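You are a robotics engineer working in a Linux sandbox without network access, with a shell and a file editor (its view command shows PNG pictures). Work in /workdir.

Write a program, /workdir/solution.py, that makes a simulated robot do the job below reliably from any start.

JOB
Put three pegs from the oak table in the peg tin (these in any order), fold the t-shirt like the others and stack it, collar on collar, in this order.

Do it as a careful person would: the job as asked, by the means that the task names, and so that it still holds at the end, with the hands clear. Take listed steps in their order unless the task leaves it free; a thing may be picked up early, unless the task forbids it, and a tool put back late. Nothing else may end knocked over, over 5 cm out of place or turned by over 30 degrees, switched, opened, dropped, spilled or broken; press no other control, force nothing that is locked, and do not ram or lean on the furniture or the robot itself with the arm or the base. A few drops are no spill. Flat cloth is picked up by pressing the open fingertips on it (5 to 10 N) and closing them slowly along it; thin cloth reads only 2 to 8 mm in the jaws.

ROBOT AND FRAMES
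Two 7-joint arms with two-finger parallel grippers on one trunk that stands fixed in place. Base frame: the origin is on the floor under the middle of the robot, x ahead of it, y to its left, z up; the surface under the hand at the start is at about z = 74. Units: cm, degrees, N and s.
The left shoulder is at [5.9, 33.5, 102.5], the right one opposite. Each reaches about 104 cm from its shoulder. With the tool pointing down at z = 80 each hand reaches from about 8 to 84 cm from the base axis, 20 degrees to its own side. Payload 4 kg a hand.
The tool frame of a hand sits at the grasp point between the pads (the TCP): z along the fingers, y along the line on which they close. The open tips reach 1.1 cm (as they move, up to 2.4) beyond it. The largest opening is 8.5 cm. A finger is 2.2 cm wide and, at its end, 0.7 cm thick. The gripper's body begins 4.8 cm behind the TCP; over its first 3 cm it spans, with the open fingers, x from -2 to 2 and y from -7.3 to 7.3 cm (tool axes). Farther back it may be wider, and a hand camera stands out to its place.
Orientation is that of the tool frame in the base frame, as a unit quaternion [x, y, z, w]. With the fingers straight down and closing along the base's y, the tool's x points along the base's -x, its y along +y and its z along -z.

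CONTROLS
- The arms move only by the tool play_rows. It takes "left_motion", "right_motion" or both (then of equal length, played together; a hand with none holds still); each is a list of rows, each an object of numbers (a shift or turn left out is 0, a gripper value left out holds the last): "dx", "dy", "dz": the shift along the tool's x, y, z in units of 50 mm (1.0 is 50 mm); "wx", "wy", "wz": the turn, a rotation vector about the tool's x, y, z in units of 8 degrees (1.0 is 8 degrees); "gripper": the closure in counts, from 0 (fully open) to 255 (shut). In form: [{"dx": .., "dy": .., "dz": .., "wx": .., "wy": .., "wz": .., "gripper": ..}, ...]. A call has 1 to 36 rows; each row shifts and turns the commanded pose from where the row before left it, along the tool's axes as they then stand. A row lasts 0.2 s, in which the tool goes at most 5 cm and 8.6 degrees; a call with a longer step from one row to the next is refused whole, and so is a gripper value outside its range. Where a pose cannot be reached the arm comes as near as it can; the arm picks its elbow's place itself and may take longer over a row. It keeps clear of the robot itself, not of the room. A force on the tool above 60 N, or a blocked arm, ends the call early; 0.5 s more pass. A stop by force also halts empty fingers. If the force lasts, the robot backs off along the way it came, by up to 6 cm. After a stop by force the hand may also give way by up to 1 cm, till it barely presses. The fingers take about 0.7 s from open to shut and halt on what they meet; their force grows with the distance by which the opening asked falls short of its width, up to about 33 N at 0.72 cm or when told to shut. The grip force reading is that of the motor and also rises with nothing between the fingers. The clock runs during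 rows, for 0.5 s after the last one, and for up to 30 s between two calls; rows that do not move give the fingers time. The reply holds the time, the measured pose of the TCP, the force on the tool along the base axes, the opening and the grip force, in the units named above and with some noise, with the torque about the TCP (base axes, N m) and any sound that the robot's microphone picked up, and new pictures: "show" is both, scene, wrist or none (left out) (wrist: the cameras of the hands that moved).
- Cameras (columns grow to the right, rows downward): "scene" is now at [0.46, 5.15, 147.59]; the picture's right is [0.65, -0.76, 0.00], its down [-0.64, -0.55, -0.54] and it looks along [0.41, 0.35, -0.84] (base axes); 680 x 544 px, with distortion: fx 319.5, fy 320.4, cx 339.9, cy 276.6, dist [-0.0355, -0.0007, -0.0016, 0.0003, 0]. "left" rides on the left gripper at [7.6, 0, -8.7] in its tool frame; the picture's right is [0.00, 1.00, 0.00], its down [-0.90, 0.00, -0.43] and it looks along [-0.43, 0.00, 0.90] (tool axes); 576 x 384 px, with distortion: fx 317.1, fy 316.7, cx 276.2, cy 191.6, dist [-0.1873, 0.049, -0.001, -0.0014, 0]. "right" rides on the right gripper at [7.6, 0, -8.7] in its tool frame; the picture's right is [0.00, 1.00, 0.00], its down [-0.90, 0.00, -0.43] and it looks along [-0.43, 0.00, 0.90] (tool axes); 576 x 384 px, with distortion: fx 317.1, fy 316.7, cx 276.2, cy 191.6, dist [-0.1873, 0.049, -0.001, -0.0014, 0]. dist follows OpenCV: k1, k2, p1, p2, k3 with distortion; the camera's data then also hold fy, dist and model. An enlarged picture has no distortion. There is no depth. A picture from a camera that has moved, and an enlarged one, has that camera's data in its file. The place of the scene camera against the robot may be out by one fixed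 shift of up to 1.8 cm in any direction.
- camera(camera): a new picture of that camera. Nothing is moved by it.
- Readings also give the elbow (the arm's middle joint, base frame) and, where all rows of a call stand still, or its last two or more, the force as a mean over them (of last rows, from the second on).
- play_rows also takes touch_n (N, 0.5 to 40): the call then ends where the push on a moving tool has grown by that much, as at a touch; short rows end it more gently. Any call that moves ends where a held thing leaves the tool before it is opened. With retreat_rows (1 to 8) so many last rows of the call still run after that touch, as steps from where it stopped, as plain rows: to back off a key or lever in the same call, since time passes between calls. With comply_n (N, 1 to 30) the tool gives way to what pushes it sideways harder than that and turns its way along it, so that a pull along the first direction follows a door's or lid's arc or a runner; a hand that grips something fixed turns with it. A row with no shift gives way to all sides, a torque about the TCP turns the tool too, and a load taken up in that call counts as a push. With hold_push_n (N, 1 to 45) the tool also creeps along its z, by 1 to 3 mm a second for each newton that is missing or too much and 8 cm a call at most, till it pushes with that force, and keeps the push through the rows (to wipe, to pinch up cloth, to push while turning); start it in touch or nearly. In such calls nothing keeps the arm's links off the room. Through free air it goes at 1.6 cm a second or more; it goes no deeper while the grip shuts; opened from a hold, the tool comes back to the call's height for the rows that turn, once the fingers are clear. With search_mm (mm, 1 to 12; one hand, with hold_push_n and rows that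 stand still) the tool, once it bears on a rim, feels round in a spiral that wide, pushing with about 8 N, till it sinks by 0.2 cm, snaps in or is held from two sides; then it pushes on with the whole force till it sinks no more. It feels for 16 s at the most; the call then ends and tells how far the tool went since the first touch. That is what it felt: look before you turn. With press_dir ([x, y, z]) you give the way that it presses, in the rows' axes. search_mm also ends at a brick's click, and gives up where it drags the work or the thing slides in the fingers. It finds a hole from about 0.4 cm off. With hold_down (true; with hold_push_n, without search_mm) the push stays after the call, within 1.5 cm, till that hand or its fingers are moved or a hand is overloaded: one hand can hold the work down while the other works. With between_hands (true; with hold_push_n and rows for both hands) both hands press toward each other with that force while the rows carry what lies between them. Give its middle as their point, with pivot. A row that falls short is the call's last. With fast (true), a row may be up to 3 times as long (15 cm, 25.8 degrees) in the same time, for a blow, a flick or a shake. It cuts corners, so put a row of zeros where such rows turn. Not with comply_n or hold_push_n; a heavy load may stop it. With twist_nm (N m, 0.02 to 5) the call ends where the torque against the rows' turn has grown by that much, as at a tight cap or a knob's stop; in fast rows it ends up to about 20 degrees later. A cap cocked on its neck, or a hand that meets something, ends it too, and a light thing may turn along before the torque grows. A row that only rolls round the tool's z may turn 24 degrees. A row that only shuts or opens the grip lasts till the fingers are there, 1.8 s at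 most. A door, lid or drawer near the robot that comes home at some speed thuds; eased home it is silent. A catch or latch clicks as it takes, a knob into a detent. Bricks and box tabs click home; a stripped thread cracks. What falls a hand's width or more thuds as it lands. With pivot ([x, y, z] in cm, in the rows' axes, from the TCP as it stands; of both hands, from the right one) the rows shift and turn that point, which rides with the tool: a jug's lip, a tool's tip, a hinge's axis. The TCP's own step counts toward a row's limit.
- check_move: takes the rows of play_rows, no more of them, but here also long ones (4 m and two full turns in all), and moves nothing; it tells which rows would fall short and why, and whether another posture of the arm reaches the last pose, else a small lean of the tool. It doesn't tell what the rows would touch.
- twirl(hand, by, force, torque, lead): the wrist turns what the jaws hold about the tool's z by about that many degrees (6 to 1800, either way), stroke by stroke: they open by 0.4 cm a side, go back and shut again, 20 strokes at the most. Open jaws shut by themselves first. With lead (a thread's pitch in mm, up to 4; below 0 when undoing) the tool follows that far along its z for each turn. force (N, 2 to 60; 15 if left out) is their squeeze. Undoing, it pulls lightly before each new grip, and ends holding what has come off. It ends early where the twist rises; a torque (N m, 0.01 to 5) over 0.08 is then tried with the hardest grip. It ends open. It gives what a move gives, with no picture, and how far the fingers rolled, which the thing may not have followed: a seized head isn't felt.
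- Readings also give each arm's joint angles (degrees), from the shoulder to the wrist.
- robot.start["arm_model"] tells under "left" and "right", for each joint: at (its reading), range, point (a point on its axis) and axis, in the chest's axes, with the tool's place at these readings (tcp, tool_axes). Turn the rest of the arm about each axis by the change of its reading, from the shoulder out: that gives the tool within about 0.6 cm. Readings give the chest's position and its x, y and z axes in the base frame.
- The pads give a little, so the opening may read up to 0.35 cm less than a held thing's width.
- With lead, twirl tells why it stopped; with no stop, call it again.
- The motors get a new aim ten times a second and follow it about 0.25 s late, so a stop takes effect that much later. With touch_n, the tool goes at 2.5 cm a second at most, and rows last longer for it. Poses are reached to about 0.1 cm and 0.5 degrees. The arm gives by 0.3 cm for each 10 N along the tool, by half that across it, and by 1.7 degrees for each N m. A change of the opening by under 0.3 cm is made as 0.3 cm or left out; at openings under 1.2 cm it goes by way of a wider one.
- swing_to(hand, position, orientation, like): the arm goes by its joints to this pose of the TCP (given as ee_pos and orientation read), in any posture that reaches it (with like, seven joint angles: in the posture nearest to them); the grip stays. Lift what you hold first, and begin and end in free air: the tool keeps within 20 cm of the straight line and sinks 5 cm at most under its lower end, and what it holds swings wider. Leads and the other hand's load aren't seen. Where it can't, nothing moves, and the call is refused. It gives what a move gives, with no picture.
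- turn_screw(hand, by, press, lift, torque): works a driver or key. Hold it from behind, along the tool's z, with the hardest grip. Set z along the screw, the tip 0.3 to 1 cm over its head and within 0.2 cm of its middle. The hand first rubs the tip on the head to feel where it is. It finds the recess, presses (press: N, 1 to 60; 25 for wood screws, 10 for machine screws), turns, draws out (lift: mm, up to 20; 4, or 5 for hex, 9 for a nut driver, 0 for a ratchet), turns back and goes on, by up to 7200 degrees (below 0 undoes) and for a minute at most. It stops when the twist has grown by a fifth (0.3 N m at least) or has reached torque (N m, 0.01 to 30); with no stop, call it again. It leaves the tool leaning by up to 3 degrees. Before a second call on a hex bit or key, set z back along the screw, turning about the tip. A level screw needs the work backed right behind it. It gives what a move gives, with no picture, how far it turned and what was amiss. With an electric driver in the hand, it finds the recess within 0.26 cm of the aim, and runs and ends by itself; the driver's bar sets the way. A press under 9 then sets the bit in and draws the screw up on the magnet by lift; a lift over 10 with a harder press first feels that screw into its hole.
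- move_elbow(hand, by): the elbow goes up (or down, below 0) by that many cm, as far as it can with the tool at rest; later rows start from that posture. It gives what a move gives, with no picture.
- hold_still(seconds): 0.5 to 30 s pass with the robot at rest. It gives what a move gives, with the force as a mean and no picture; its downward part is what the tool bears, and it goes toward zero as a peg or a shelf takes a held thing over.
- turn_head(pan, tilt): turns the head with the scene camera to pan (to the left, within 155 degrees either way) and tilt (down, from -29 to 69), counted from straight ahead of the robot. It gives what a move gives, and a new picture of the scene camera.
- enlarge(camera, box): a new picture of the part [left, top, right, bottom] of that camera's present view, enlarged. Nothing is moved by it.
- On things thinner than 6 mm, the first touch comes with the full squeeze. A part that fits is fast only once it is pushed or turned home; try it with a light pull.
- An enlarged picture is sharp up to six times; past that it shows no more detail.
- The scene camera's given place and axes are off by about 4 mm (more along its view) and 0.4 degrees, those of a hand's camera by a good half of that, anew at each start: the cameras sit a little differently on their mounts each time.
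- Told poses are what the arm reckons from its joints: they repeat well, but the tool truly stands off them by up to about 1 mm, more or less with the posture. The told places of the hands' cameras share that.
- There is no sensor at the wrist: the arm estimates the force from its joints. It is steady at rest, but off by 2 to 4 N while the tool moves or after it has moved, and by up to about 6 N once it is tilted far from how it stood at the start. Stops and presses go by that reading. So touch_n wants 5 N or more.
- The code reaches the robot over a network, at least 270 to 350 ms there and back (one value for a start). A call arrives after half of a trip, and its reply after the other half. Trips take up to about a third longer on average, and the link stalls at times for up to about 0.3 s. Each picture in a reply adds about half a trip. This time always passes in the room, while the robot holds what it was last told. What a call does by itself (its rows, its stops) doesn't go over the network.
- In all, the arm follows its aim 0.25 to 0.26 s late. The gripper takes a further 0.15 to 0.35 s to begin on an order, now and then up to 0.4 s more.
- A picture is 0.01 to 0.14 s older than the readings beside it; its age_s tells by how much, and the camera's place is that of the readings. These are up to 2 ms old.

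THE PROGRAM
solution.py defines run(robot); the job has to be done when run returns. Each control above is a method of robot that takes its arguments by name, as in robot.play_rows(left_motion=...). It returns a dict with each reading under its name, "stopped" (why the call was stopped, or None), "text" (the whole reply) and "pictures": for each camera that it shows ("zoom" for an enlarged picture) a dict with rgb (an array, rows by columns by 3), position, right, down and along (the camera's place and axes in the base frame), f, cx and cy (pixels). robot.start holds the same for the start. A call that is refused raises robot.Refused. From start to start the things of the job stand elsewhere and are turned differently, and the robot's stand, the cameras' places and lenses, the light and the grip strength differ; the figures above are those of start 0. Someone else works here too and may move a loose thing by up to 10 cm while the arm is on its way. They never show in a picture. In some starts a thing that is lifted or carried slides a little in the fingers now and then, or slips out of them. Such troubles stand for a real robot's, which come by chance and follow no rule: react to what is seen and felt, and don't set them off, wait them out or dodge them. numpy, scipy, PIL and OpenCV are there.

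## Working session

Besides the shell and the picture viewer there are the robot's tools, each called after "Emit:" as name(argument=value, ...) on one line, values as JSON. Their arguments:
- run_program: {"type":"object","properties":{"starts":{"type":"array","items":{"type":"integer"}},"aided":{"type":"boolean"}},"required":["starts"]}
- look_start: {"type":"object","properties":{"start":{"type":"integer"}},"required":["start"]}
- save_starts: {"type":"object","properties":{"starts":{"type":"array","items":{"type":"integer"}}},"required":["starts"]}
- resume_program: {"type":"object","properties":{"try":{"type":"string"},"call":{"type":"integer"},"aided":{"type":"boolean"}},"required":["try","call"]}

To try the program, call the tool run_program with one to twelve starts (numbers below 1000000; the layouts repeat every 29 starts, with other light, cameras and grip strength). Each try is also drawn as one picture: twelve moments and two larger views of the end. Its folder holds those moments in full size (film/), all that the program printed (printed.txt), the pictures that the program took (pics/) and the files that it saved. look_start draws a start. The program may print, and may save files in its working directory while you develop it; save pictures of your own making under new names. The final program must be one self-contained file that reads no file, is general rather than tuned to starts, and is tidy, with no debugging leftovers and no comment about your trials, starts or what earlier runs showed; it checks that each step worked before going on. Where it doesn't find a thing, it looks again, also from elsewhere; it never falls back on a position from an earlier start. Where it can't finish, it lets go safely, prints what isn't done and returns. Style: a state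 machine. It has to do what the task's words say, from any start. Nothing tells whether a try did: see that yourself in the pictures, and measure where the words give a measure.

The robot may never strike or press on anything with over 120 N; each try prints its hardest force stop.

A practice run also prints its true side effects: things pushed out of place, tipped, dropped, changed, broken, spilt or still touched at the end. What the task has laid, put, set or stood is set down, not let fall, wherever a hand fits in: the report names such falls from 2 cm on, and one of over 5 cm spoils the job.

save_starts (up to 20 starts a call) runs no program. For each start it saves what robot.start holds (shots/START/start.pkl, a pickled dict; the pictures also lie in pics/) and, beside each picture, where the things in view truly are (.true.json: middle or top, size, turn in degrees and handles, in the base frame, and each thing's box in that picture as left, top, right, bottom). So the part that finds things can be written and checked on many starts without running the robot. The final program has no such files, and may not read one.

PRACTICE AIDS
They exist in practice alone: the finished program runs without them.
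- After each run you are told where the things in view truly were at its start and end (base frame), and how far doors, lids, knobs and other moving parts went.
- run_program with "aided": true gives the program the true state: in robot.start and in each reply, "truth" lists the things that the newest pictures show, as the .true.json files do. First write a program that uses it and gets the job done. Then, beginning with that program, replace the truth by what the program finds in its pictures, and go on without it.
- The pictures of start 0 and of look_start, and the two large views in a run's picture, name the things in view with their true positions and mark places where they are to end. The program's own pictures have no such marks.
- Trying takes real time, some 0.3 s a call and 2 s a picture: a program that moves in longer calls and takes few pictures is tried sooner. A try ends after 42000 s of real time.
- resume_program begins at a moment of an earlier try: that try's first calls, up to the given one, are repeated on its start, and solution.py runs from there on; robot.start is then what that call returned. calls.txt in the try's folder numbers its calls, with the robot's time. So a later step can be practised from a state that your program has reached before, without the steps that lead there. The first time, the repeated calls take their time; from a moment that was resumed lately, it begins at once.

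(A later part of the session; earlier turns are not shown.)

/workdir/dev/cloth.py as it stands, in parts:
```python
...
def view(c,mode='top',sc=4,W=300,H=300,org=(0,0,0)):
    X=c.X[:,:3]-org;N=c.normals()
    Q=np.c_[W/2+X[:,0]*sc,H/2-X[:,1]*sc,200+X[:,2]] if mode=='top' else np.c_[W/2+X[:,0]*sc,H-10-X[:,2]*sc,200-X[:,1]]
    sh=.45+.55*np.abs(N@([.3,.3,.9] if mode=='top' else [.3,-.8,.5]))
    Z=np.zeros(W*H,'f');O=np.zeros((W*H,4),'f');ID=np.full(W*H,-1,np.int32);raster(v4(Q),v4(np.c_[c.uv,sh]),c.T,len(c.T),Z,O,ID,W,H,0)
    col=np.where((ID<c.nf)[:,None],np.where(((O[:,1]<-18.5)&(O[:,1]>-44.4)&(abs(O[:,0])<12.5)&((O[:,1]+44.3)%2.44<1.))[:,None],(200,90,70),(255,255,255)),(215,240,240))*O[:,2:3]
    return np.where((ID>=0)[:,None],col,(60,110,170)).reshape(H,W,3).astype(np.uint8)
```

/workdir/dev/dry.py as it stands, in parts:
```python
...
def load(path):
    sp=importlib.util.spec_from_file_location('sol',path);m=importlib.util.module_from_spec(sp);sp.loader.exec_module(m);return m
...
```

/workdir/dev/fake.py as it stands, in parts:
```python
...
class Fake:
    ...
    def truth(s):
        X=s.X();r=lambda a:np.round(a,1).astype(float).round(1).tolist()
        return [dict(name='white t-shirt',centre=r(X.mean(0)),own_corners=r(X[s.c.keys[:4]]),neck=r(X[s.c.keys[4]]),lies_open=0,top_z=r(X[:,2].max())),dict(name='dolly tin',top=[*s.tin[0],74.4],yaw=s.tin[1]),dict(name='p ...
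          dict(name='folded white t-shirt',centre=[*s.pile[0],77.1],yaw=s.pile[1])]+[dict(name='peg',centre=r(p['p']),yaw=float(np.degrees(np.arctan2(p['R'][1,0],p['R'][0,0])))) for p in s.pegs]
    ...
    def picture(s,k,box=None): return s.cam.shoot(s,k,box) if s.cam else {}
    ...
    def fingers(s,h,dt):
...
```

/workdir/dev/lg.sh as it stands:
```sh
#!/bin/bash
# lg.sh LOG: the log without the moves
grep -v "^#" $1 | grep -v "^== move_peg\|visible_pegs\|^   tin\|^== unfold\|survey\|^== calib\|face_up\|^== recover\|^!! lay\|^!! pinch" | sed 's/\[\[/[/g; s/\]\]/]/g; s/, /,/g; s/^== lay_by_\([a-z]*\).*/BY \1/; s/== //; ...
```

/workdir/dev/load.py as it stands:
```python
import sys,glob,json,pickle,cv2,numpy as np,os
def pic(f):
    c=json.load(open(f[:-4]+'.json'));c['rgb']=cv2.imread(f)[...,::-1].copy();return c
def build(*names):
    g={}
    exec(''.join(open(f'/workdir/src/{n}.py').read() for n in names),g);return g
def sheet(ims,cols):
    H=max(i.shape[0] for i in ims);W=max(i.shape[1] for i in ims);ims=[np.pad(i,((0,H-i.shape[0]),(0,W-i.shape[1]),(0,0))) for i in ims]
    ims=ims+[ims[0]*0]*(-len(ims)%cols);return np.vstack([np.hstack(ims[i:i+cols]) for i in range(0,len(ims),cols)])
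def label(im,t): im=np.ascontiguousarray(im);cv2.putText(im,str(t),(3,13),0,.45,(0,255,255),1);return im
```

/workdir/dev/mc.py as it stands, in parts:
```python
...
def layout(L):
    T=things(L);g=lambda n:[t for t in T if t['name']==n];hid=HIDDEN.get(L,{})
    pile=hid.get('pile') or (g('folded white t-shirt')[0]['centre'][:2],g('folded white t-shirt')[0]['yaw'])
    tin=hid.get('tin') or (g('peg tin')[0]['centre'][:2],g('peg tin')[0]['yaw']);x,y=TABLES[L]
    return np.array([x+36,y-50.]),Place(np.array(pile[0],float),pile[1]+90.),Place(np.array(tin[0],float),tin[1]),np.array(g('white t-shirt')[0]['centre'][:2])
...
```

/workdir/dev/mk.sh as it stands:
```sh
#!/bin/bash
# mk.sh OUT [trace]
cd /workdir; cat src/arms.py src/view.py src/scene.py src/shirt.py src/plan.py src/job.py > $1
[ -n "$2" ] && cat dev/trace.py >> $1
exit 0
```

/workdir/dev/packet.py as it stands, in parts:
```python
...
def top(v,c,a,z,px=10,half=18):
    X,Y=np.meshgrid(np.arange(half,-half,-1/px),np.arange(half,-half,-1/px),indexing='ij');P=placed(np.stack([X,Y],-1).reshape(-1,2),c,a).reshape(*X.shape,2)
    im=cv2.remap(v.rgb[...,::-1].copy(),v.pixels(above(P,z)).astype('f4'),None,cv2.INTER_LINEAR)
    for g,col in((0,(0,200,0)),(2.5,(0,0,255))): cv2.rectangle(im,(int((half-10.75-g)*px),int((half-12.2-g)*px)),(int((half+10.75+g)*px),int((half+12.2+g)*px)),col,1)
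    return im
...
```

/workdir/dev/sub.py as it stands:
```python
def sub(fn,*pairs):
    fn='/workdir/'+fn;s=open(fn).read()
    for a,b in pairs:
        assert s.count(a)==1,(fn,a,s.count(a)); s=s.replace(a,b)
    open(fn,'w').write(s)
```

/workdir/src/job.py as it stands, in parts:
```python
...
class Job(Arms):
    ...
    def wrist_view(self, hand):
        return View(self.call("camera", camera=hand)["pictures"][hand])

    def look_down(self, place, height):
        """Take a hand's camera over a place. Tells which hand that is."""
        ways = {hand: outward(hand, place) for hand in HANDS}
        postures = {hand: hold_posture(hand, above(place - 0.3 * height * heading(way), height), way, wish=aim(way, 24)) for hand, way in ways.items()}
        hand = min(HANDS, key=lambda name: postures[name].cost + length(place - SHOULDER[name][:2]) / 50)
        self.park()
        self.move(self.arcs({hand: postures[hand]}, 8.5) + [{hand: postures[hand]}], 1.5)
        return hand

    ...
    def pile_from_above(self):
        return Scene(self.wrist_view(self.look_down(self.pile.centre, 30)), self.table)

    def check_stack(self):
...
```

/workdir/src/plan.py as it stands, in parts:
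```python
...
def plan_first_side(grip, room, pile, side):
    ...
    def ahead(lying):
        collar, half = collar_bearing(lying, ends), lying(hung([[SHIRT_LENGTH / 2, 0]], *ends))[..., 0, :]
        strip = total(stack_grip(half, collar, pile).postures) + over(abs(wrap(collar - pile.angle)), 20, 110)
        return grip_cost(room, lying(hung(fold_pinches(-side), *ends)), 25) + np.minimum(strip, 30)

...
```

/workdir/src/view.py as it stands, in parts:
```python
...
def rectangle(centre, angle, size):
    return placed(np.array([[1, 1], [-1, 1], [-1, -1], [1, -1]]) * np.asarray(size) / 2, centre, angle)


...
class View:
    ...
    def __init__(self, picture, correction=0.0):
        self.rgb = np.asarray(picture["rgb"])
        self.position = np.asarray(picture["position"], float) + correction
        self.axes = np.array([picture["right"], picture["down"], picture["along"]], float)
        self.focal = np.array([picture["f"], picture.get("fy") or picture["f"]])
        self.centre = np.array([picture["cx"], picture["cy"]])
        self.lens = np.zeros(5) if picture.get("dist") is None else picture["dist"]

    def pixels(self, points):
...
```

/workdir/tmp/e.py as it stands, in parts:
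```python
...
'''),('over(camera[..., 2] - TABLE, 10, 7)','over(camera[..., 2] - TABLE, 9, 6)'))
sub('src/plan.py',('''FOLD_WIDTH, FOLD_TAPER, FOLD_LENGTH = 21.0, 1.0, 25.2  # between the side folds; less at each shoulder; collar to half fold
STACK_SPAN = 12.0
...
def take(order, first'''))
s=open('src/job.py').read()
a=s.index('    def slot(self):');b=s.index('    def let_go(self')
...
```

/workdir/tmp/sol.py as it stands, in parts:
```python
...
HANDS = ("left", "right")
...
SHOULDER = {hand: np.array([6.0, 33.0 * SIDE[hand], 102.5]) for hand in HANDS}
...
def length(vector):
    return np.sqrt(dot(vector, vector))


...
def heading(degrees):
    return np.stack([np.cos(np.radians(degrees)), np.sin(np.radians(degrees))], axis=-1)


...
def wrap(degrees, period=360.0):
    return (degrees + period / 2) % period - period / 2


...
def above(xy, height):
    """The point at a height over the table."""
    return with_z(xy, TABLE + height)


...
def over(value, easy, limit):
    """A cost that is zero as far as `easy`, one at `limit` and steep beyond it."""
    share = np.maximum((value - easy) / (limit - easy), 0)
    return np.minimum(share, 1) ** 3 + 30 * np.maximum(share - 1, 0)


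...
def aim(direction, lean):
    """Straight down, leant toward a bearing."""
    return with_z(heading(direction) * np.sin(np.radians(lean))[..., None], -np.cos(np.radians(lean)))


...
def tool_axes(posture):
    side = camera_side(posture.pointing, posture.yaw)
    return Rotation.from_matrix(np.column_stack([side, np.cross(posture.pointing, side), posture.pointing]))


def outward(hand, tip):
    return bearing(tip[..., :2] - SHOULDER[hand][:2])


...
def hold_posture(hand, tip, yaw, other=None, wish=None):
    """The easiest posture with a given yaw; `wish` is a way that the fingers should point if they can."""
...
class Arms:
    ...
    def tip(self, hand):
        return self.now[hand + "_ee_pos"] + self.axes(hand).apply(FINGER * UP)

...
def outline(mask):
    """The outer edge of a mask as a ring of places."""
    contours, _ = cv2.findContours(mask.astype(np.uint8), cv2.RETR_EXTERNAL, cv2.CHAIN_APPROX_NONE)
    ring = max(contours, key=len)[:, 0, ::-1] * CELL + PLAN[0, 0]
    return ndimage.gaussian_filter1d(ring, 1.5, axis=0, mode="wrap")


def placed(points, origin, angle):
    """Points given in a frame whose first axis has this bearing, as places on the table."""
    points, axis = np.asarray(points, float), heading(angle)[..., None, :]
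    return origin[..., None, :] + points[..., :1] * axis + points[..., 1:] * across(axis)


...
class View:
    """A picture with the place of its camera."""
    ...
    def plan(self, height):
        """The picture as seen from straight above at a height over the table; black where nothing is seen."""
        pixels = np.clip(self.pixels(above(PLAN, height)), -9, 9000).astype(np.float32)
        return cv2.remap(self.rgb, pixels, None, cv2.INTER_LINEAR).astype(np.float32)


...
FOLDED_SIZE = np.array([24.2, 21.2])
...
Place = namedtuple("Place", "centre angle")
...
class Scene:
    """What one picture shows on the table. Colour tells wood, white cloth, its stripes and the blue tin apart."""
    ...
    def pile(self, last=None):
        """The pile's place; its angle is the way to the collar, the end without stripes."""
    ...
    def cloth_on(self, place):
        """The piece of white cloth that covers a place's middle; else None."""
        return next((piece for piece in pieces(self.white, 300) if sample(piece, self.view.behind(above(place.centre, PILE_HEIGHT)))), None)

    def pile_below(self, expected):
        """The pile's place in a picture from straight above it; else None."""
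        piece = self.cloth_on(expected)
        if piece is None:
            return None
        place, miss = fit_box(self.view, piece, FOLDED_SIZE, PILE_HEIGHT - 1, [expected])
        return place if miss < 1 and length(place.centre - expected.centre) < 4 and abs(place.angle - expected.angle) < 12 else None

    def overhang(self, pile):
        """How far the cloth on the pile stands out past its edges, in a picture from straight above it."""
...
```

```bash
cd /workdir; dev/lg.sh tmp/dry25/log.txt 30; dev/lg.sh tmp/dry7/log.txt 30; grep -n "out of reach" -B3 tmp/dry25/log.txt tmp/dry7/log.txt | cut -c1-260
```

```text
 correction [0.1,1.0,-0.2] table [58.0,-7.5] 
TRUE [53.0,-7.4,74.5],[52.2,11.1,74.1],[59.6,8.4,74.1],[63.7,-9.3,75.4] [56.6,4.9,74.9] 0 83.9 
TRUE [53.0,-7.4,74.5],[52.2,11.1,74.1],[59.6,8.4,74.1],[63.7,-9.3,75.4] [56.6,4.9,74.9] 0 83.9  match[] -> [None,.] [20.6,None] 0.4s BY end pinch (l,[67.5,6.8],115.9,0.0,0.1) lay (cost,0.2,end,[35.0,-7.0],140.9,1.0],back,50.9) 
TRUE [60.3,28.5,74.1],[64.8,18.5,76.7],[28.1,3.8,74.1],[62.2,16.9,75.4] [39.5,3.2,76.1] 0 79.2  match[] -> [None,.] [25.9,None] 0.4s BY pair pinch (r/l,[45.5,11.2],-132.4,42.6,0.0) lay (cost,0.4,end,[62.5,6.0],-92.4,1.0],back,-182.4) 
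TRUE [63.5,31.9,75.0],[47.5,17.1,74.1],[56.9,-12.5,78.7],[31.9,11.4,74.1] [47.6,-11.2,74.8] 0 78.9  match[] -> [[75.0,25.9],234.0],.] [56.7,None] 0.6s fold_first_side  fold_line[1] -> None [56.7,0.3] 0.0s  fold_line[-1] -> None [56.7,0.2] 0.0s BY edge pinch (r/l,[49.0,20.1],-146.6,35.9,0.0) lay (cost,1.0,end,[34.5,17.0],-111.6,1
TRUE [41.1,32.5,74.1],[65.7,30.1,74.2],[74.2,-3.7,74.2],[28.2,-0.6,74.1] [50.4,-9.1,75.0] 0 77.7  match[] -> [[51.5,36.7],270.0],.] [63.7,None] 0.6s fold_first_side  fold_line[1] -> None [63.7,0.4] 0.0s  fold_line[-1] -> None [63.7,0.3] 0.0s BY edge pinch (r/l,[69.1,12.5],-79.5,31.5,0.4) lay (cost,4.0,end,[65.0,8.5],-69.5,1.0],b
TRUE [30.8,23.0,74.6],[57.0,26.0,74.2],[72.5,-8.6,74.1],[22.5,-12.2,74.1] [49.5,-17.6,74.1] 0 78.7  match[] -> [[44.7,27.6],276.0],.] [79.2,None] 0.7s fold_first_side  fold_line[1] -> [59.3,-16.1],[55.4,26.6] [79.2,0.2] 0.0s  fold_line[-1] -> [40.2,-19.2],[34.6,23.7] [79.2,0.2] 0.0s pinch (r/l,[57.3,5.5],-84.8,38.7,0.1) lay (cos
TRUE [34.4,36.8,75.7],[57.9,35.1,75.2],[43.5,0.5,74.1],[20.8,3.2,73.6] [46.2,-7.6,74.1] 0 78.2  match[] -> [[51.8,36.5],264.0],.] [67.0,None] 0.7s  widths [28.0,27.2,27.4,27.5,26.9,26.3,26.0,26.4,27.1,27.8,32.9,34.4,36.1,36.6,33.1] crooked 0.4 1.8  fold_line[-1] -> [37.0,-7.6],[41.2,36.5] [67.0,0.2] 0.0s pinch (r/l,[38.8,14.6],-
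TRUE [44.1,34.4,74.1],[57.9,34.8,74.6],[43.3,0.7,74.1],[48.1,-0.2,74.7] [44.9,-7.5,74.1] 0 77.7  match[] -> [[43.1,36.2],264.0],.] [52.0,None] 0.4s  widths [20.9,20.7,20.9,21.4,21.4,21.2,20.9,20.6,20.5,20.7,21.1,20.4,20.7,20.9,20.9] crooked 0.4 0.2  pile_below -> [63.8,-38.4],-18.2] 0.0s pinch (l/r,[48.0,13.6],-5.4,13.7,1.8) lay
TRUE [73.8,-46.9,82.8],[79.1,-35.7,82.1],[77.3,-44.1,89.3],[78.7,-40.6,90.3] [80.1,-45.4,83.4] 0 104.6 check_stack  overhang -> 2.3 0.0s 

 correction [-0.7,-1.1,0.5] table [57.2,0.2] 
TRUE [61.1,1.7,74.2],[49.8,12.9,74.1],[46.2,28.4,74.1],[59.7,-1.0,74.5] [58.1,10.2,75.0] 0 80.5 
TRUE [61.1,1.7,74.2],[49.8,12.9,74.1],[46.2,28.4,74.1],[59.7,-1.0,74.5] [58.1,10.2,75.0] 0 80.5  match[] -> [None,.] [29.2,None] 0.4s BY end pinch (l,[46.5,25.2],211.2,0.0,0.0) lay (cost,0.2,end,[38.5,-2.0],156.2,1.0],back,66.2) 
TRUE [52.1,48.1,74.1],[56.5,30.6,77.0],[39.4,-0.2,77.1],[63.9,37.3,76.6] [42.2,22.4,76.5] 0 79.2  match[] -> [None,.] [32.7,None] 0.6s BY pair pinch (r/l,[44.5,22.8],-104.9,50.6,0.1) lay (cost,0.8,end,[41.0,23.0],-124.9,1.0],back,-34.9) 
TRUE [55.9,45.7,74.7],[60.4,13.3,74.6],[26.7,5.1,76.4],[71.9,10.6,74.1] [46.9,-1.0,75.5] 0 77.4  match[] -> [[39.0,43.7],279.0],.] [61.3,None] 0.5s BY edge pinch (r/l,[62.1,27.1],-66.9,35.1,0.6) lay (cost,1.7,end,[37.5,21.0],-101.9,1.0],back,-11.9) 
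TRUE [42.4,37.0,75.6],[67.2,39.2,74.1],[74.4,7.1,74.8],[35.9,1.2,74.7] [56.3,-3.7,74.1] 0 77.1  match[] -> [[51.1,38.8],276.0],.] [76.9,None] 0.6s fold_first_side  fold_line[1] -> None [76.9,0.2] 0.0s  fold_line[-1] -> None [76.9,0.2] 0.1s BY edge pinch (r/l,[70.1,23.0],-79.7,32.0,0.6) lay (cost,1.8,end,[70.5,15.0],-99.7,1.0],ba
TRUE [57.3,18.8,79.5],[33.0,5.3,76.5],[55.5,23.9,74.9],[63.1,39.6,74.4] [69.4,30.5,74.3] 0 79.7  match[] -> [None,.] [35.4,None] 0.5s BY pair pinch (r/l,[56.0,17.5],-151.9,46.5,0.1) lay (cost,0.8,end,[44.0,27.5],-141.9,1.0],back,-51.9) 
TRUE [43.5,10.9,78.1],[28.5,10.9,75.1],[56.1,15.3,77.1],[71.5,32.6,74.1] [62.9,35.9,74.9] 0 78.1  match[] -> [None,.] [39.4,None] 0.6s BY pair pinch (r/l,[44.2,16.8],-177.8,30.5,0.2) lay (cost,0.9,end,[43.0,26.0],-137.8,1.0],back,-47.8) 
TRUE [40.5,3.8,76.2],[30.8,11.2,75.8],[50.1,35.3,76.0],[70.3,-1.4,74.1] [68.6,25.1,74.5] 0 78.7  match[] -> [[26.0,5.0],24.0],.] [56.8,None] 0.6s BY edge pinch (l/r,[60.9,17.6],114.2,40.8,0.5) lay (cost,5.6,end,[49.5,0.5],169.2,1.0],back,79.2)  [left hand out of reach row 17 q=[-173. -15. -97. 101. -25. 57. 23.] p=[ 30. 71. 107.
TRUE [67.7,32.0,74.1],[46.3,32.7,75.3],[28.8,4.3,74.3],[71.5,-3.2,74.8] [48.4,8.7,74.9] 0 78.6  match[] -> [[51.8,32.5],264.0],.] [75.3,None] 0.6s fold_first_side  fold_line[1] -> None [75.3,0.4] 0.0s  fold_line[-1] -> None [75.3,0.5] 0.0s BY edge pinch (r/l,[69.0,14.1],-86.5,32.3,0.3) lay (cost,1.5,end,[70.5,12.5],-101.5,1.0],b
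TRUE [74.5,31.5,74.8],[49.6,34.8,74.5],[28.3,8.9,74.1],[68.1,-3.8,75.2] [46.8,7.7,74.9] 0 78.6  match[] -> [[58.4,35.4],252.0],.] [79.5,None] 0.7s fold_first_side  fold_line[1] -> None [79.5,0.4] 0.0s  fold_line[-1] -> None [79.5,0.7] 0.0s BY edge pinch (r/l,[70.2,13.5],-96.9,33.2,0.3) lay (cost,3.5,end,[69.5,14.0],-101.9,1.0],b
TRUE [75.5,32.1,74.1],[48.1,37.2,74.1],[26.8,11.5,74.5],[67.0,-2.8,74.3] [45.0,7.5,74.9] 0 77.8  match[] -> [[59.4,38.0],249.0],.] [94.1,None] 0.7s fold_first_side  fold_line[1] -> None [94.1,0.3] 0.1s  fold_line[-1] -> None [94.1,0.7] 0.0s BY edge pinch (r/l,[39.1,25.1],-126.8,32.2,0.0) lay (cost,1.9,end,[36.0,24.5],-106.8,1.0]
TRUE [66.3,40.2,74.1],[41.3,40.2,75.8],[32.2,6.1,74.7],[74.9,4.2,74.1] [47.8,-3.2,74.4] 0 77.1  match[] -> [[52.4,43.8],264.0],.] [126.5,None] 0.8s fold_first_side  fold_line[1] -> [57.5,-2.8],[62.8,41.7] [126.5,0.2] 0.1s  fold_line[-1] -> None [126.5,0.3] 0.0s pinch (r/l,[60.1,19.6],-96.8,40.6,0.1) lay (cost,1.7,end,[56.0,22.0]

tmp/dry25/log.txt-164-== fold_second_side
tmp/dry25/log.txt-165-#109 play_rows3 ['fast'] t=272.0 real=139 l:[59.8, 34.1, 89.0] ln16 j3=-31 F[-1.1, -0.6, -0.3] o3.0 r:[56.2, -6.7, 89.0] ln16 j3=-125 F[0.4, 0.5, -0.5] o3.0 
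tmp/dry25/log.txt-166-#110 play_rows16 ['fast'] t=275.4 real=139 l:[34.0, 71.9, 100.3] ln16 j3=-2 F[2.2, -1.1, -0.1] o3.0 r:[41.3, -68.1, 101.4] ln19 j3=-89 F[0.1, -0.0, 0.2] o3.0 
tmp/dry25/log.txt:167:     ['right hand out of reach row 11 q=[-173.  -37.  -89.   96.  -50.   71.   61.] p=[ 41. -68. 104.]']
--
tmp/dry7/log.txt-135-#94 play_rows9 [] t=224.8 real=105 l:[67.3, 38.6, 74.1] ln0 j3=-45 F[2.0, -4.7, 0.3] o0.48 r:[73.0, 7.2, 74.3] ln30 j3=-29 F[-1.4, 4.8, 6.2] o0.9 
tmp/dry7/log.txt-136-== lay ('cost', 1.8, 'end', [[70.5, 15.0], -99.7, 1.0], 'back', -189.7)
tmp/dry7/log.txt-137-#95 play_rows12 ['fast'] t=228.2 real=110 l:[22.8, 40.2, 124.1] ln31 j3=-173 F[-1.1, -5.7, -0.9] o0.48 r:[17.2, 7.9, 124.3] ln32 j3=-24 F[1.5, 6.9, -1.6] o0.9 
tmp/dry7/log.txt:138:     ['left hand out of reach row 11 q=[-149.   39. -173.   95.   26.   99.   80.] p=[ 22.  40. 126.]']
--
tmp/dry7/log.txt-148-== unfold
tmp/dry7/log.txt-149-#100 play_rows2 ['fast'] t=244.5 real=133 l:[32.2, 4.2, 89.0] ln8 j3=-127 F[-0.3, 1.4, 0.1] o3.0 
tmp/dry7/log.txt-150-#101 play_rows15 ['fast'] t=248.1 real=133 l:[31.5, 70.1, 104.0] ln21 j3=-97 F[0.3, 0.1, -0.1] o3.0 
tmp/dry7/log.txt:151:     ['left hand out of reach row 12 q=[-173.  -17.  -97.  102.  -27.   58.   29.] p=[ 31.  69. 106.]']
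--
tmp/dry7/log.txt-207-== unfold
tmp/dry7/log.txt-208-#137 play_rows3 ['fast'] t=346.2 real=199 l:[28.9, 2.9, 89.0] ln8 j3=-102 F[1.5, 0.6, -0.1] o3.0 r:[69.4, -4.8, 89.0] ln24 j3=-47 F[0.3, 0.4, 0.9] o3.0 
tmp/dry7/log.txt-209-#138 play_rows20 ['fast'] t=350.8 real=199 l:[30.4, 71.3, 105.2] ln23 j3=-97 F[0.5, 0.5, -1.3] o3.0 r:[28.3, -74.6, 102.4] ln16 j3=-21 F[-0.3, -0.9, -0.7] o3.0 
tmp/dry7/log.txt:210:     ['left hand out of reach row 17 q=[-173.  -15.  -97.  101.  -25.   57.   23.] p=[ 30.  71. 107.]']
--
tmp/dry7/log.txt-294-   tin [[29.5, -28.6], 85.4] pile [[52.4, -21.1], 1.9]
tmp/dry7/log.txt-295-#185 play_rows3 ['fast'] t=475.6 real=278 l:[57.7, 43.2, 89.0] ln16 j3=-29 F[-0.9, 0.4, 0.0] o3.0 r:[55.9, 0.7, 89.0] ln16 j3=-124 F[-0.0, -0.3, 0.6] o3.0 
tmp/dry7/log.txt-296-#186 play_rows16 ['fast'] t=479.0 real=278 l:[32.1, 72.9, 100.3] ln16 j3=-37 F[-0.4, -0.4, 0.7] o3.0 r:[43.0, -67.2, 101.8] ln20 j3=-100 F[-0.0, -0.4, 0.7] o3.0 
tmp/dry7/log.txt:297:     ['right hand out of reach row 11 q=[-173.  -30. -100.   95.  -41.   64.   52.] p=[ 42. -67. 104.]']
```

```bash
cd /workdir; export OMP_NUM_THREADS=1 OPENBLAS_NUM_THREADS=1; time python dev/mc.py 1 $(seq 0 28) | sort -n
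```

```text
0 ok 6 turn -67 | end0 pair2 side2 first6 second2 stack5 3s
1 ok 6 turn -27 | end0 pair1 side1 first2 second1 stack8 3s
2 ok 6 turn 87 | end0 pair0 side1 first2 second0 stack6 3s
3 ok 6 turn 4 | end0 pair1 side1 first2 second1 stack2 3s
4 ok 6 turn -99 | end0 pair1 side3 first2 second0 stack5 3s
5 ok 6 turn 30 | end0 pair2 side2 first3 second1 stack3 3s
6 ok 6 turn -107 | end0 pair3 side4 first4 second2 stack5 3s
7 ok 6 turn -93 | end0 pair1 side2 first2 second0 stack4 3s
8 ok 6 turn 21 | end0 pair1 side2 first3 second1 stack2 3s
9 ok 6 turn -7 | end0 pair1 side1 first2 second1 stack3 3s
10 ok 6 turn -85 | end0 pair1 side4 first2 second0 stack4 3s
11 ok 6 turn 18 | end0 pair2 side2 first3 second2 stack2 3s
12 ok 6 turn 7 | end0 pair0 side1 first2 second0 stack3 3s
13 ok 6 turn -5 | end0 pair1 side1 first2 second1 stack2 4s
14 ok 6 turn 12 | end0 pair1 side2 first1 second1 stack2 3s
15 ok 6 turn -84 | end0 pair1 side3 first1 second0 stack4 4s
16 ok 6 turn -84 | end0 pair0 side1 first1 second0 stack4 4s
17 ok 6 turn -80 | end0 pair1 side2 first2 second0 stack4 3s
18 ok 6 turn -51 | end0 pair0 side1 first1 second1 stack2 3s
19 ok 6 turn 43 | end0 pair0 side1 first2 second0 stack2 4s
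20 ok 6 turn -82 | end0 pair0 side1 first2 second0 stack3 4s
21 ok 6 turn -32 | end0 pair1 side1 first2 second1 stack2 4s
22 ok 6 turn 1 | end0 pair3 side2 first4 second1 stack2 3s
23 ok 8 turn -9 | end1 pair9(!4) hem7 side5 side3 first10 second11(!9) stack4 6s
24 ok 6 turn -12 | end0 pair1 side2 first3 second2 stack3 3s
25 ok 6 turn -77 | end0 pair0 side1 first1 second0 stack4 4s
26 ok 6 turn -71 | end0 pair2 side2 first3 second1 stack4 4s
27 ok 6 turn -11 | end0 pair1 side1 first2 second0 stack2 4s
28 ok 6 turn 0 | end0 pair1 side2 first3 second1 stack2 4s
real	0m59.544s
user	1m42.599s
sys	0m1.557s
```

```bash
cd /workdir; export OMP_NUM_THREADS=1 OPENBLAS_NUM_THREADS=1
python - <<'E'
import sys;sys.path.insert(0,'dev')
from sub import sub
sub('src/plan.py',
("over(abs(wrap(collar - pile.angle)), 20, 110)","(wrap(collar - pile.angle) / 60) ** 2"))
E
time python dev/mc.py 2 $(seq 0 28) | sort -n
```

```text
0 ok 6 turn -64 | end0 pair2 side4 first7 second3 stack4 3s
0 ok 6 turn -67 | end0 pair2 side2 first7 second2 stack5 3s
1 ok 6 turn -21 | end0 pair1 side1 first2 second1 stack8 3s
1 ok 6 turn 13 | end0 pair1 side1 first2 second1 stack7 3s
2 ok 6 turn 3 | end0 pair0 side1 first2 second1 stack5 3s
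2 ok 6 turn 66 | end0 pair0 side1 first3 second1 stack5 3s
3 ok 6 turn -91 | end0 pair1 side1 first4 second0 stack3 3s
3 ok 6 turn 4 | end0 pair1 side1 first2 second1 stack2 3s
4 ok 6 turn -34 | end0 pair1 side3 first4 second0 stack3 3s
4 ok 6 turn -92 | end0 pair1 side1 first4 second1 stack4 3s
5 ok 6 turn 26 | end0 pair2 side1 first3 second1 stack3 3s
5 ok 6 turn 30 | end0 pair2 side2 first4 second1 stack3 3s
6 ok 6 turn -107 | end0 pair3 side4 first6 second2 stack5 4s
6 ok 7 turn -45 | end0 pair3 top6 side2 first8 second3 stack5 5s
7 ok 6 turn -83 | end0 pair1 side2 first3 second0 stack3 3s
7 ok 6 turn 19 | end0 pair1 side1 first1 second0 stack2 3s
8 ok 6 turn 15 | end0 pair1 side2 first2 second1 stack2 3s
8 ok 6 turn 16 | end0 pair1 side2 first3 second1 stack2 3s
9 ok 6 turn -7 | end0 pair1 side1 first2 second1 stack3 3s
9 ok 6 turn -74 | end0 pair1 side2 first3 second1 stack5 4s
10 ok 6 turn -79 | end0 pair1 side3 first3 second1 stack4 4s
10 ok 6 turn -80 | end0 pair1 side4 first3 second0 stack4 4s
11 ok 6 turn 18 | end0 pair2 side2 first3 second2 stack2 3s
11 ok 6 turn 22 | end0 pair2 side1 first3 second1 stack2 3s
12 ok 6 turn -48 | end0 pair1 side2 first3 second0 stack3 3s
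12 ok 6 turn 7 | end0 pair0 side1 first2 second0 stack3 3s
13 ok 6 turn -5 | end0 pair1 side1 first2 second1 stack2 4s
13 ok 6 turn -84 | end0 pair1 side2 first3 second0 stack4 4s
14 ok 6 turn 6 | end0 pair1 side2 first1 second1 stack2 3s
14 ok 6 turn 7 | end0 pair1 side2 first1 second1 stack2 3s
15 ok 6 turn -74 | end0 pair1 side3 first3 second0 stack3 4s
15 ok 6 turn -77 | end0 pair1 side3 first3 second0 stack4 3s
16 ok 6 turn -69 | end0 pair0 side1 first3 second0 stack3 3s
16 ok 6 turn 29 | end0 pair0 side1 first2 second1 stack2 3s
17 ok 6 turn -70 | end0 pair1 side2 first3 second0 stack3 3s
17 ok 6 turn 38 | end0 pair1 side2 first3 second0 stack2 3s
18 ok 6 turn -36 | end0 pair0 side1 first2 second0 stack2 3s
18 ok 6 turn -52 | end1 pair0 side1 first3 second1 stack2 3s
19 ok 6 turn -7 | end0 pair1 side1 first1 second1 stack2 4s
19 ok 6 turn 38 | end0 pair0 side1 first2 second0 stack2 4s
20 ok 6 turn -11 | end0 pair0 side1 first3 second1 stack2 4s
20 ok 6 turn -15 | end0 pair0 side1 first3 second0 stack2 3s
21 ok 6 turn -32 | end0 pair1 side1 first2 second1 stack2 4s
21 ok 6 turn 12 | end0 pair1 side1 first2 second0 stack3 3s
22 ok 6 turn 1 | end0 pair3 side2 first4 second1 stack2 3s
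22 ok 7 turn 2 | end0 pair3 hem3 side2 first4 second1 stack2 6s
23 ok 8 turn -14 | end1 pair10(!4) side4 side3 side3 first11 second9(!7) stack4 6s
23 ok 8 turn -9 | end1 pair9(!4) hem7 side5 side3 first10 second11(!9) stack4 6s
24 ok 6 turn -12 | end0 pair1 side2 first3 second2 stack3 3s
24 ok 6 turn -54 | end0 pair1 side3 first5 second0 stack5 4s
25 ok 6 turn -0 | end0 pair0 side1 first2 second1 stack3 4s
25 ok 6 turn -62 | end0 pair0 side1 first3 second1 stack4 4s
26 ok 6 turn -66 | end0 pair2 side2 first4 second1 stack5 4s
26 ok 6 turn -68 | end0 pair2 side3 first4 second1 stack3 4s
27 ok 6 turn -101 | end0 pair1 side2 first4 second1 stack5 3s
27 ok 6 turn -11 | end0 pair1 side1 first2 second0 stack2 4s
28 ok 6 turn -2 | end0 pair1 side2 first3 second1 stack2 3s
28 ok 6 turn 0 | end0 pair1 side2 first3 second1 stack2 4s
real	2m0.415s
user	3m26.580s
sys	0m3.020s
```

```bash
cd /workdir; export OMP_NUM_THREADS=1 OPENBLAS_NUM_THREADS=1
cat > dev/t_below.py <<'E'
"""t_below.py RUNS: the pile and the packet in the hands' pictures, against the truth."""
from load import *
globals().update(build('arms','view','scene','shirt'))
from packet import pile as true_pile,top
ims=[]
for d in sys.argv[1:]:
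    c,a=true_pile(int(d.split('start')[1])%29)
    for f in sorted(glob.glob(d+'/st*.pkl')):
        s=pickle.load(open(f,'rb'));k,p=list(s['pictures'].items())[0]
        if k not in HANDS or p['position'][2]<104 or length(np.array(p['position'][:2])-c)>25: continue
        S=Scene(View(p),s['job']['table']);e=Place(*s['job']['pile']);r=S.pile_below(e)
        rel=lambda q:(placed((q.centre-c)[None],np.zeros(2),-a)[0].round(1),round(wrap(q.angle-a),1))
        try: o=S.overhang(Place(c,a))
        except Trouble as t: o=t
        print(f,k,np.round(p['position']),'head',rel(e),'wrist',r and rel(r),'overhang',o)
        im=top(View(p),c,a,4.1);piece=S.cloth_on(e)
        if piece is not None:
            eye=S.view.position
            for q in placed(eye[:2]+(outline(piece)-eye[:2])*(1-4.1/(eye[2]-74))-c,np.zeros(2),-a)[::3]: cv2.circle(im,(int((18-q[1])*10),int((18-q[0])*10)),1,(255,0,0),-1)
        ims+=[label(cv2.resize(p['rgb'][...,::-1].copy(),(540,360)),f[5:]),im]
cv2.imwrite('tmp/a.png',sheet(ims,4))
E
python dev/t_below.py runs/012_start25
```

```text
runs/012_start25/st156.pkl right [ 59. -37. 117.] head (array([0.6, 1.1]), np.float64(4.1)) wrist None overhang 2.8358937937745186
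runs/012_start25/st158.pkl right [ 74. -38. 109.] head (array([0.6, 1.1]), np.float64(4.1)) wrist None overhang 9.04393180036523
```

View /workdir/tmp/a.png

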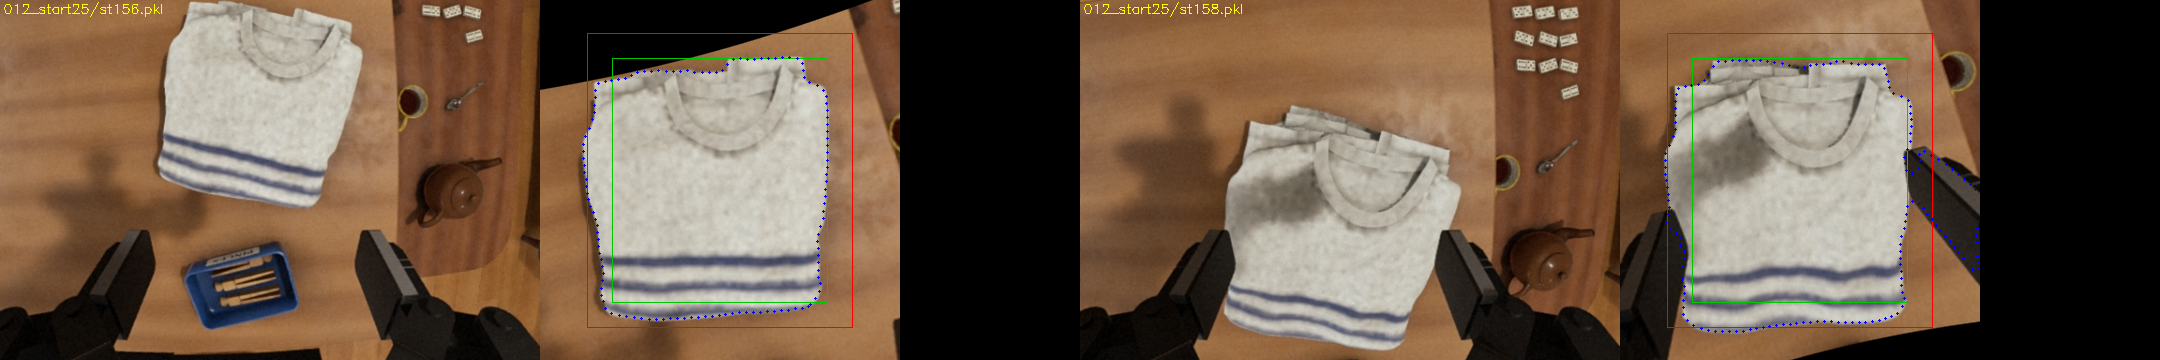

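```bash
cd /workdir; export OMP_NUM_THREADS=1 OPENBLAS_NUM_THREADS=1
python - <<'E'
import sys;sys.path.insert(0,'dev')
from sub import sub
sub('src/job.py',
("""        return Scene(self.wrist_view(self.look_down(self.pile.centre, 30)), self.table)
""","""        \"\"\"What a hand's camera shows over the pile, without the rows of the picture that hold the fingers.\"\"\"
        hand = self.look_down(self.pile.centre, 35)
        view = self.wrist_view(hand)
        view.rgb[int(view.pixels(self.tip(hand))[1]) - 10:] = 0
        return Scene(view, self.table)
"""),
("place - 0.3 * height * heading(way)","place - 0.35 * height * heading(way)"))
sub('src/view.py',('self.rgb = np.asarray(picture["rgb"])','self.rgb = np.array(picture["rgb"])'))
E
cat > /tmp/t.py <<'E'
import sys;sys.path.insert(0,'/workdir/dev')
from mc import *
for L in range(29):
    t,pile,tin,_=layout(L);place=pile.centre;height=35
    ways = {hand: outward(hand, place) for hand in HANDS}
    postures = {hand: hold_posture(hand, above(place - 0.35 * height * heading(way), height), way, wish=aim(way, 24)) for hand, way in ways.items()}
    hand = min(HANDS, key=lambda name: postures[name].cost + length(place - SHOULDER[name][:2]) / 50);p=postures[hand]
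    R=tool_axes(p).as_matrix();cam=p.tip-2.4*R[:,2]+R@[7.6,0,-8.7]
    v=View(dict(rgb=np.zeros((384,576,3)),position=cam,right=R@[0,1,0],down=R@[-.9,0,-.43],along=R@[-.43,0,.9],f=317,cx=280,cy=191,dist=[-.187,.049,0,0,0]))
    px=v.pixels(above(rectangle(*pile,FOLDED_SIZE+3),5))
    print(L,hand,round(float(p.cost),2),'lean %.0f'%np.degrees(np.arccos(-p.pointing[2])),px.min(0).round(),px.max(0).round(),v.pixels(p.tip).round())
E
python /tmp/t.py
```

```text
0 left 0.0 lean 24 [158.  -8.] [404. 241.] [280. 240.]
1 right 0.0 lean 24 [166.  -3.] [397. 235.] [280. 240.]
2 right 0.0 lean 24 [157.  -8.] [405. 241.] [280. 240.]
3 right 0.0 lean 24 [176.   7.] [381. 225.] [280. 240.]
4 right 0.0 lean 24 [187.  13.] [377. 218.] [280. 240.]
5 left 0.0 lean 24 [183.  10.] [381. 222.] [280. 240.]
6 right 0.0 lean 24 [181.   9.] [382. 223.] [280. 240.]
7 right 0.0 lean 24 [174.   6.] [383. 226.] [280. 240.]
8 right 0.0 lean 24 [189.  18.] [367. 213.] [280. 240.]
9 right 0.0 lean 24 [181.   8.] [383. 223.] [280. 240.]
10 right 0.0 lean 24 [164.  -2.] [393. 235.] [280. 240.]
11 right 0.0 lean 24 [174.   5.] [383. 227.] [280. 240.]
12 right 0.0 lean 24 [164.  -4.] [399. 237.] [280. 240.]
13 right 0.0 lean 24 [194.  19.] [369. 211.] [280. 240.]
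14 right 0.0 lean 24 [190.  16.] [373. 215.] [280. 240.]
15 right 0.0 lean 24 [162.  -4.] [396. 237.] [280. 240.]
16 right 0.0 lean 24 [175.   6.] [382. 226.] [280. 240.]
17 right 0.0 lean 24 [165.  -2.] [393. 234.] [280. 240.]
18 left 0.0 lean 24 [166.  -3.] [396. 235.] [280. 240.]
19 right 0.0 lean 24 [186.  16.] [370. 215.] [280. 240.]
20 right 0.0 lean 24 [178.   9.] [379. 223.] [280. 240.]
21 right 0.0 lean 24 [162.  -6.] [401. 239.] [280. 240.]
22 right 0.0 lean 24 [179.   9.] [378. 222.] [280. 240.]
23 right 0.0 lean 24 [165.  -1.] [392. 234.] [280. 240.]
24 right 0.0 lean 24 [172.   2.] [391. 230.] [280. 240.]
25 right 0.0 lean 24 [173.   5.] [383. 227.] [280. 240.]
26 right 0.0 lean 24 [153.  -9.] [405. 243.] [280. 240.]
27 right 0.0 lean 24 [185.  11.] [379. 220.] [280. 240.]
28 right 0.0 lean 24 [186.  16.] [370. 216.] [280. 240.]
```

```bash
cd /workdir; dev/mk.sh solution.py 1; python -c "import ast;ast.parse(open('solution.py').read())"; mkdir -p old5; cp src/*.py dev/trace.py old5/
```

```text
(no output)
```

Emit:
run_program(starts=[36,41,43,29,32,48], aided=true)

```text
start 36: the program ran to its end; ended at 400 s after 137 calls; force stops 0; side effects: none; picture: runs/013_start36/film.png
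truly, at the start (base frame, cm): peg middle [60.0, 40.7, 74.8], turned -8.0 degrees; dolly tin top [29.4, -28.5, 74.4], turned -95.0 degrees; peg middle [34.3, -0.2, 74.8], turned 50.0 degrees; peg middle [28.6, 14.9, 74.8], turned 61.0 degrees; white t-shirt middle [54.7, 10.3, 77.3], its own corners (two of the hem, then the upper outer ends) [[51.6, 11.1, 77.3], [54.5, 6.8, 74.1], [57.0, 16.4, 74.1], [59.6, -0.8, 74.1]], the middle of its top edge [59.9, 8.4, 74.1], 18% lying open; folded white t-shirt middle [52.2, -21.3, 77.1], turned -88.0 degrees; folded white t-shirt middle [53.1, -20.7, 75.0], turned -90.0 degrees; peg tin middle [29.4, -28.5, 76.2], turned -95.0 degrees
truly, at the end (base frame, cm): peg middle [31.8, -29.4, 75.2], turned -95.0 degrees; dolly tin top [29.1, -28.5, 74.4], turned -95.0 degrees; peg middle [26.2, -28.0, 75.2], turned 86.0 degrees; peg middle [29.0, -28.9, 75.2], turned -94.0 degrees; white t-shirt middle [52.2, -20.7, 79.5], its own corners (two of the hem, then the upper outer ends) [[62.9, -12.7, 79.1], [64.0, -29.1, 78.9], [57.9, -21.8, 78.6], [57.0, -19.9, 78.7]], the middle of its top edge [63.4, -18.5, 78.5], 28% lying open

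start 41: the program ran to its end; ended at 386 s after 132 calls; force stops 0; side effects: none; picture: runs/013_start41/film.png
truly, at the start (base frame, cm): peg middle [59.9, -11.4, 74.8], turned 18.0 degrees; dolly tin top [36.2, -23.0, 74.4], turned -120.0 degrees; peg middle [59.7, 28.0, 74.8], turned 31.0 degrees; peg middle [40.3, -7.8, 74.8], turned 168.0 degrees; white t-shirt middle [51.4, 11.8, 77.3], its own corners (two of the hem, then the upper outer ends) [[48.2, 11.6, 77.3], [52.3, 8.5, 74.1], [51.6, 18.3, 74.1], [59.6, 2.8, 74.1]], the middle of its top edge [56.9, 11.7, 74.1], 18% lying open; folded white t-shirt middle [63.8, -31.0, 77.1], turned -64.0 degrees; peg tin middle [36.2, -23.0, 76.2], turned -120.0 degrees; folded white t-shirt middle [64.5, -30.2, 75.0], turned -67.0 degrees
truly, at the end (base frame, cm): peg middle [37.5, -23.3, 75.2], turned -119.0 degrees; dolly tin top [35.8, -22.7, 74.4], turned -119.0 degrees; peg middle [34.2, -20.7, 75.2], turned 62.0 degrees; peg middle [59.7, 28.0, 74.8], turned 31.0 degrees; white t-shirt middle [31.8, -59.4, 43.1], its own corners (two of the hem, then the upper outer ends) [[30.4, -80.2, 43.9], [41.6, -70.3, 43.9], [35.4, -52.9, 29.2], [39.1, -66.2, 44.0]], the middle of its top edge [35.9, -49.0, 31.7], 24% lying open
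unfold: the shirt is not in sight
unfold: the shirt is not in sight
unfold: the shirt is not in sight
unfold: the shirt is not in sight
unfold: the shirt is not in sight
unfold: the shirt is not in sight
unfold: the shirt is not in sight
Not done: only 2 of the three pegs are in the tin.
Not done: the t-shirt is not folded neatly on the pile.

start 43: the program ran to its end; ended at 439 s after 154 calls; force stops 0; side effects: none; picture: runs/013_start43/film.png
truly, at the start (base frame, cm): peg middle [33.5, -3.2, 74.8], turned 160.0 degrees; dolly tin top [36.0, -39.2, 74.4], turned -110.0 degrees; peg middle [35.9, 20.6, 74.8], turned 122.0 degrees; peg middle [51.7, 31.8, 74.8], turned -62.0 degrees; white t-shirt middle [54.9, 11.5, 77.3], its own corners (two of the hem, then the upper outer ends) [[52.0, 12.7, 77.3], [54.2, 8.1, 74.1], [58.0, 17.2, 74.1], [58.2, -0.2, 74.1]], the middle of its top edge [59.8, 8.9, 74.1], 18% lying open; folded white t-shirt middle [59.2, -23.0, 77.1], turned -76.0 degrees; folded white t-shirt middle [60.2, -21.7, 75.0], turned -78.0 degrees; peg tin middle [36.0, -39.2, 76.2], turned -110.0 degrees
truly, at the end (base frame, cm): peg middle [38.2, -39.6, 75.2], turned -112.0 degrees; dolly tin top [35.8, -39.1, 74.4], turned -110.0 degrees; peg middle [33.0, -40.1, 75.2], turned -104.0 degrees; peg middle [35.6, -39.7, 75.2], turned -111.0 degrees; white t-shirt middle [59.4, -23.2, 79.3], its own corners (two of the hem, then the upper outer ends) [[66.5, -10.7, 79.0], [71.8, -30.2, 78.2], [62.8, -19.2, 79.6], [65.6, -22.7, 78.7]], the middle of its top edge [71.9, -20.9, 77.7], 30% lying open

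start 29: the program ran to its end; ended at 576 s after 193 calls; force stops 0; side effects: none; picture: runs/013_start29/film.png
truly, at the start (base frame, cm): peg middle [63.9, 52.8, 74.8], turned -8.0 degrees; dolly tin top [30.6, 2.0, 74.4], turned -85.0 degrees; peg middle [39.4, 29.0, 74.8], turned 79.0 degrees; peg middle [30.6, 27.2, 74.8], turned 119.0 degrees; white t-shirt middle [50.5, 38.8, 77.3], its own corners (two of the hem, then the upper outer ends) [[47.5, 39.7, 77.3], [50.2, 35.4, 74.1], [53.0, 44.8, 74.1], [55.0, 27.5, 74.1]], the middle of its top edge [55.6, 36.7, 74.1], 18% lying open; folded white t-shirt middle [53.3, 4.1, 77.1], turned -91.0 degrees; folded white t-shirt middle [54.2, 4.3, 75.0], turned -94.0 degrees; peg tin middle [30.6, 2.0, 76.2], turned -85.0 degrees
truly, at the end (base frame, cm): peg middle [32.7, 2.0, 75.2], turned -84.0 degrees; dolly tin top [30.6, 2.0, 74.4], turned -85.0 degrees; peg middle [28.6, 1.3, 75.2], turned -84.0 degrees; peg middle [30.5, 1.9, 75.2], turned 93.0 degrees; white t-shirt middle [48.4, 48.7, 74.6], its own corners (two of the hem, then the upper outer ends) [[25.6, 29.4, 74.3], [52.6, 23.6, 74.2], [77.1, 50.6, 74.4], [30.7, 69.4, 74.1]], the middle of its top edge [54.2, 64.6, 74.2], 84% lying open
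unfold: a pinch took too little cloth
unfold: a hand fell short
Not done: the t-shirt is not folded neatly on the pile.

start 32: the program ran to its end; ended at 485 s after 161 calls; force stops 0; side effects: none; picture: runs/013_start32/film.png
truly, at the start (base frame, cm): peg middle [60.3, 50.3, 74.8], turned 80.0 degrees; dolly tin top [45.0, -13.9, 74.4], turned 97.0 degrees; peg middle [57.2, 11.6, 74.8], turned -29.0 degrees; peg middle [36.1, 19.3, 74.8], turned -11.0 degrees; white t-shirt middle [55.5, 33.8, 77.3], its own corners (two of the hem, then the upper outer ends) [[52.5, 34.8, 77.3], [55.1, 30.4, 74.1], [58.0, 39.9, 74.1], [60.0, 22.5, 74.1]], the middle of its top edge [60.6, 31.7, 74.1], 18% lying open; peg tin middle [45.0, -13.9, 76.2], turned 97.0 degrees
truly, at the end (base frame, cm): peg middle [47.1, -14.2, 75.2], turned -83.0 degrees; dolly tin top [44.9, -13.9, 74.4], turned 97.0 degrees; peg middle [42.8, -13.5, 75.2], turned 99.0 degrees; peg middle [44.9, -13.7, 75.2], turned -83.0 degrees; white t-shirt middle [69.1, -9.7, 79.3], its own corners (two of the hem, then the upper outer ends) [[78.2, -5.5, 79.6], [79.2, -20.6, 78.9], [73.8, -10.4, 78.6], [75.3, -8.1, 78.6]], the middle of its top edge [80.6, -6.4, 77.7], 31% lying open
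move_peg: the jaws missed the peg
unfold: stopped in row 4 (right hand): the held thing left the tool; the commanded pose is now the measured one

start 48: the program ran to its end; ended at 56 s after 28 calls; force stops 0; side effects: none; picture: runs/013_start48/film.png
truly, at the start (base frame, cm): peg middle [59.2, 37.3, 74.8], turned 76.0 degrees; dolly tin top [33.1, -25.6, 74.4], turned -96.0 degrees; peg middle [35.8, -2.1, 74.8], turned 89.0 degrees; peg middle [62.0, -15.6, 74.8], turned 60.0 degrees; white t-shirt middle [53.8, 13.1, 77.3], its own corners (two of the hem, then the upper outer ends) [[50.8, 14.2, 77.3], [53.3, 9.7, 74.1], [56.5, 19.1, 74.1], [57.8, 1.7, 74.1]], the middle of its top edge [58.8, 10.9, 74.1], 18% lying open; peg tin middle [33.1, -25.6, 76.2], turned -96.0 degrees; folded white t-shirt middle [56.5, -36.7, 77.1], turned -98.0 degrees; folded white t-shirt middle [57.5, -37.1, 75.0], turned -101.0 degrees
truly, at the end (base frame, cm): peg middle [59.2, 37.3, 74.8], turned 76.0 degrees; dolly tin top [33.1, -25.6, 74.4], turned -96.0 degrees; peg middle [35.8, -2.1, 74.8], turned 89.0 degrees; peg middle [62.0, -15.6, 74.8], turned 60.0 degrees; white t-shirt middle [53.8, 13.1, 77.3], its own corners (two of the hem, then the upper outer ends) [[50.8, 14.2, 77.3], [53.3, 9.7, 74.1], [56.5, 19.1, 74.1], [57.8, 1.7, 74.1]], the middle of its top edge [58.8, 10.9, 74.1], 18% lying open
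calibrate: the fingertips were not seen where they could be
calibrate: the fingertips were not seen where they could be
calibrate: the fingertips were not seen where they could be
calibrate: the fingertips were not seen where they could be
calibrate: the fingertips were not seen where they could be
calibrate: the fingertips were not seen where they could be
calibrate: the fingertips were not seen where they could be
Not done: only 0 of the three pegs are in the tin.
Not done: the t-shirt is not folded neatly on the pile.
```

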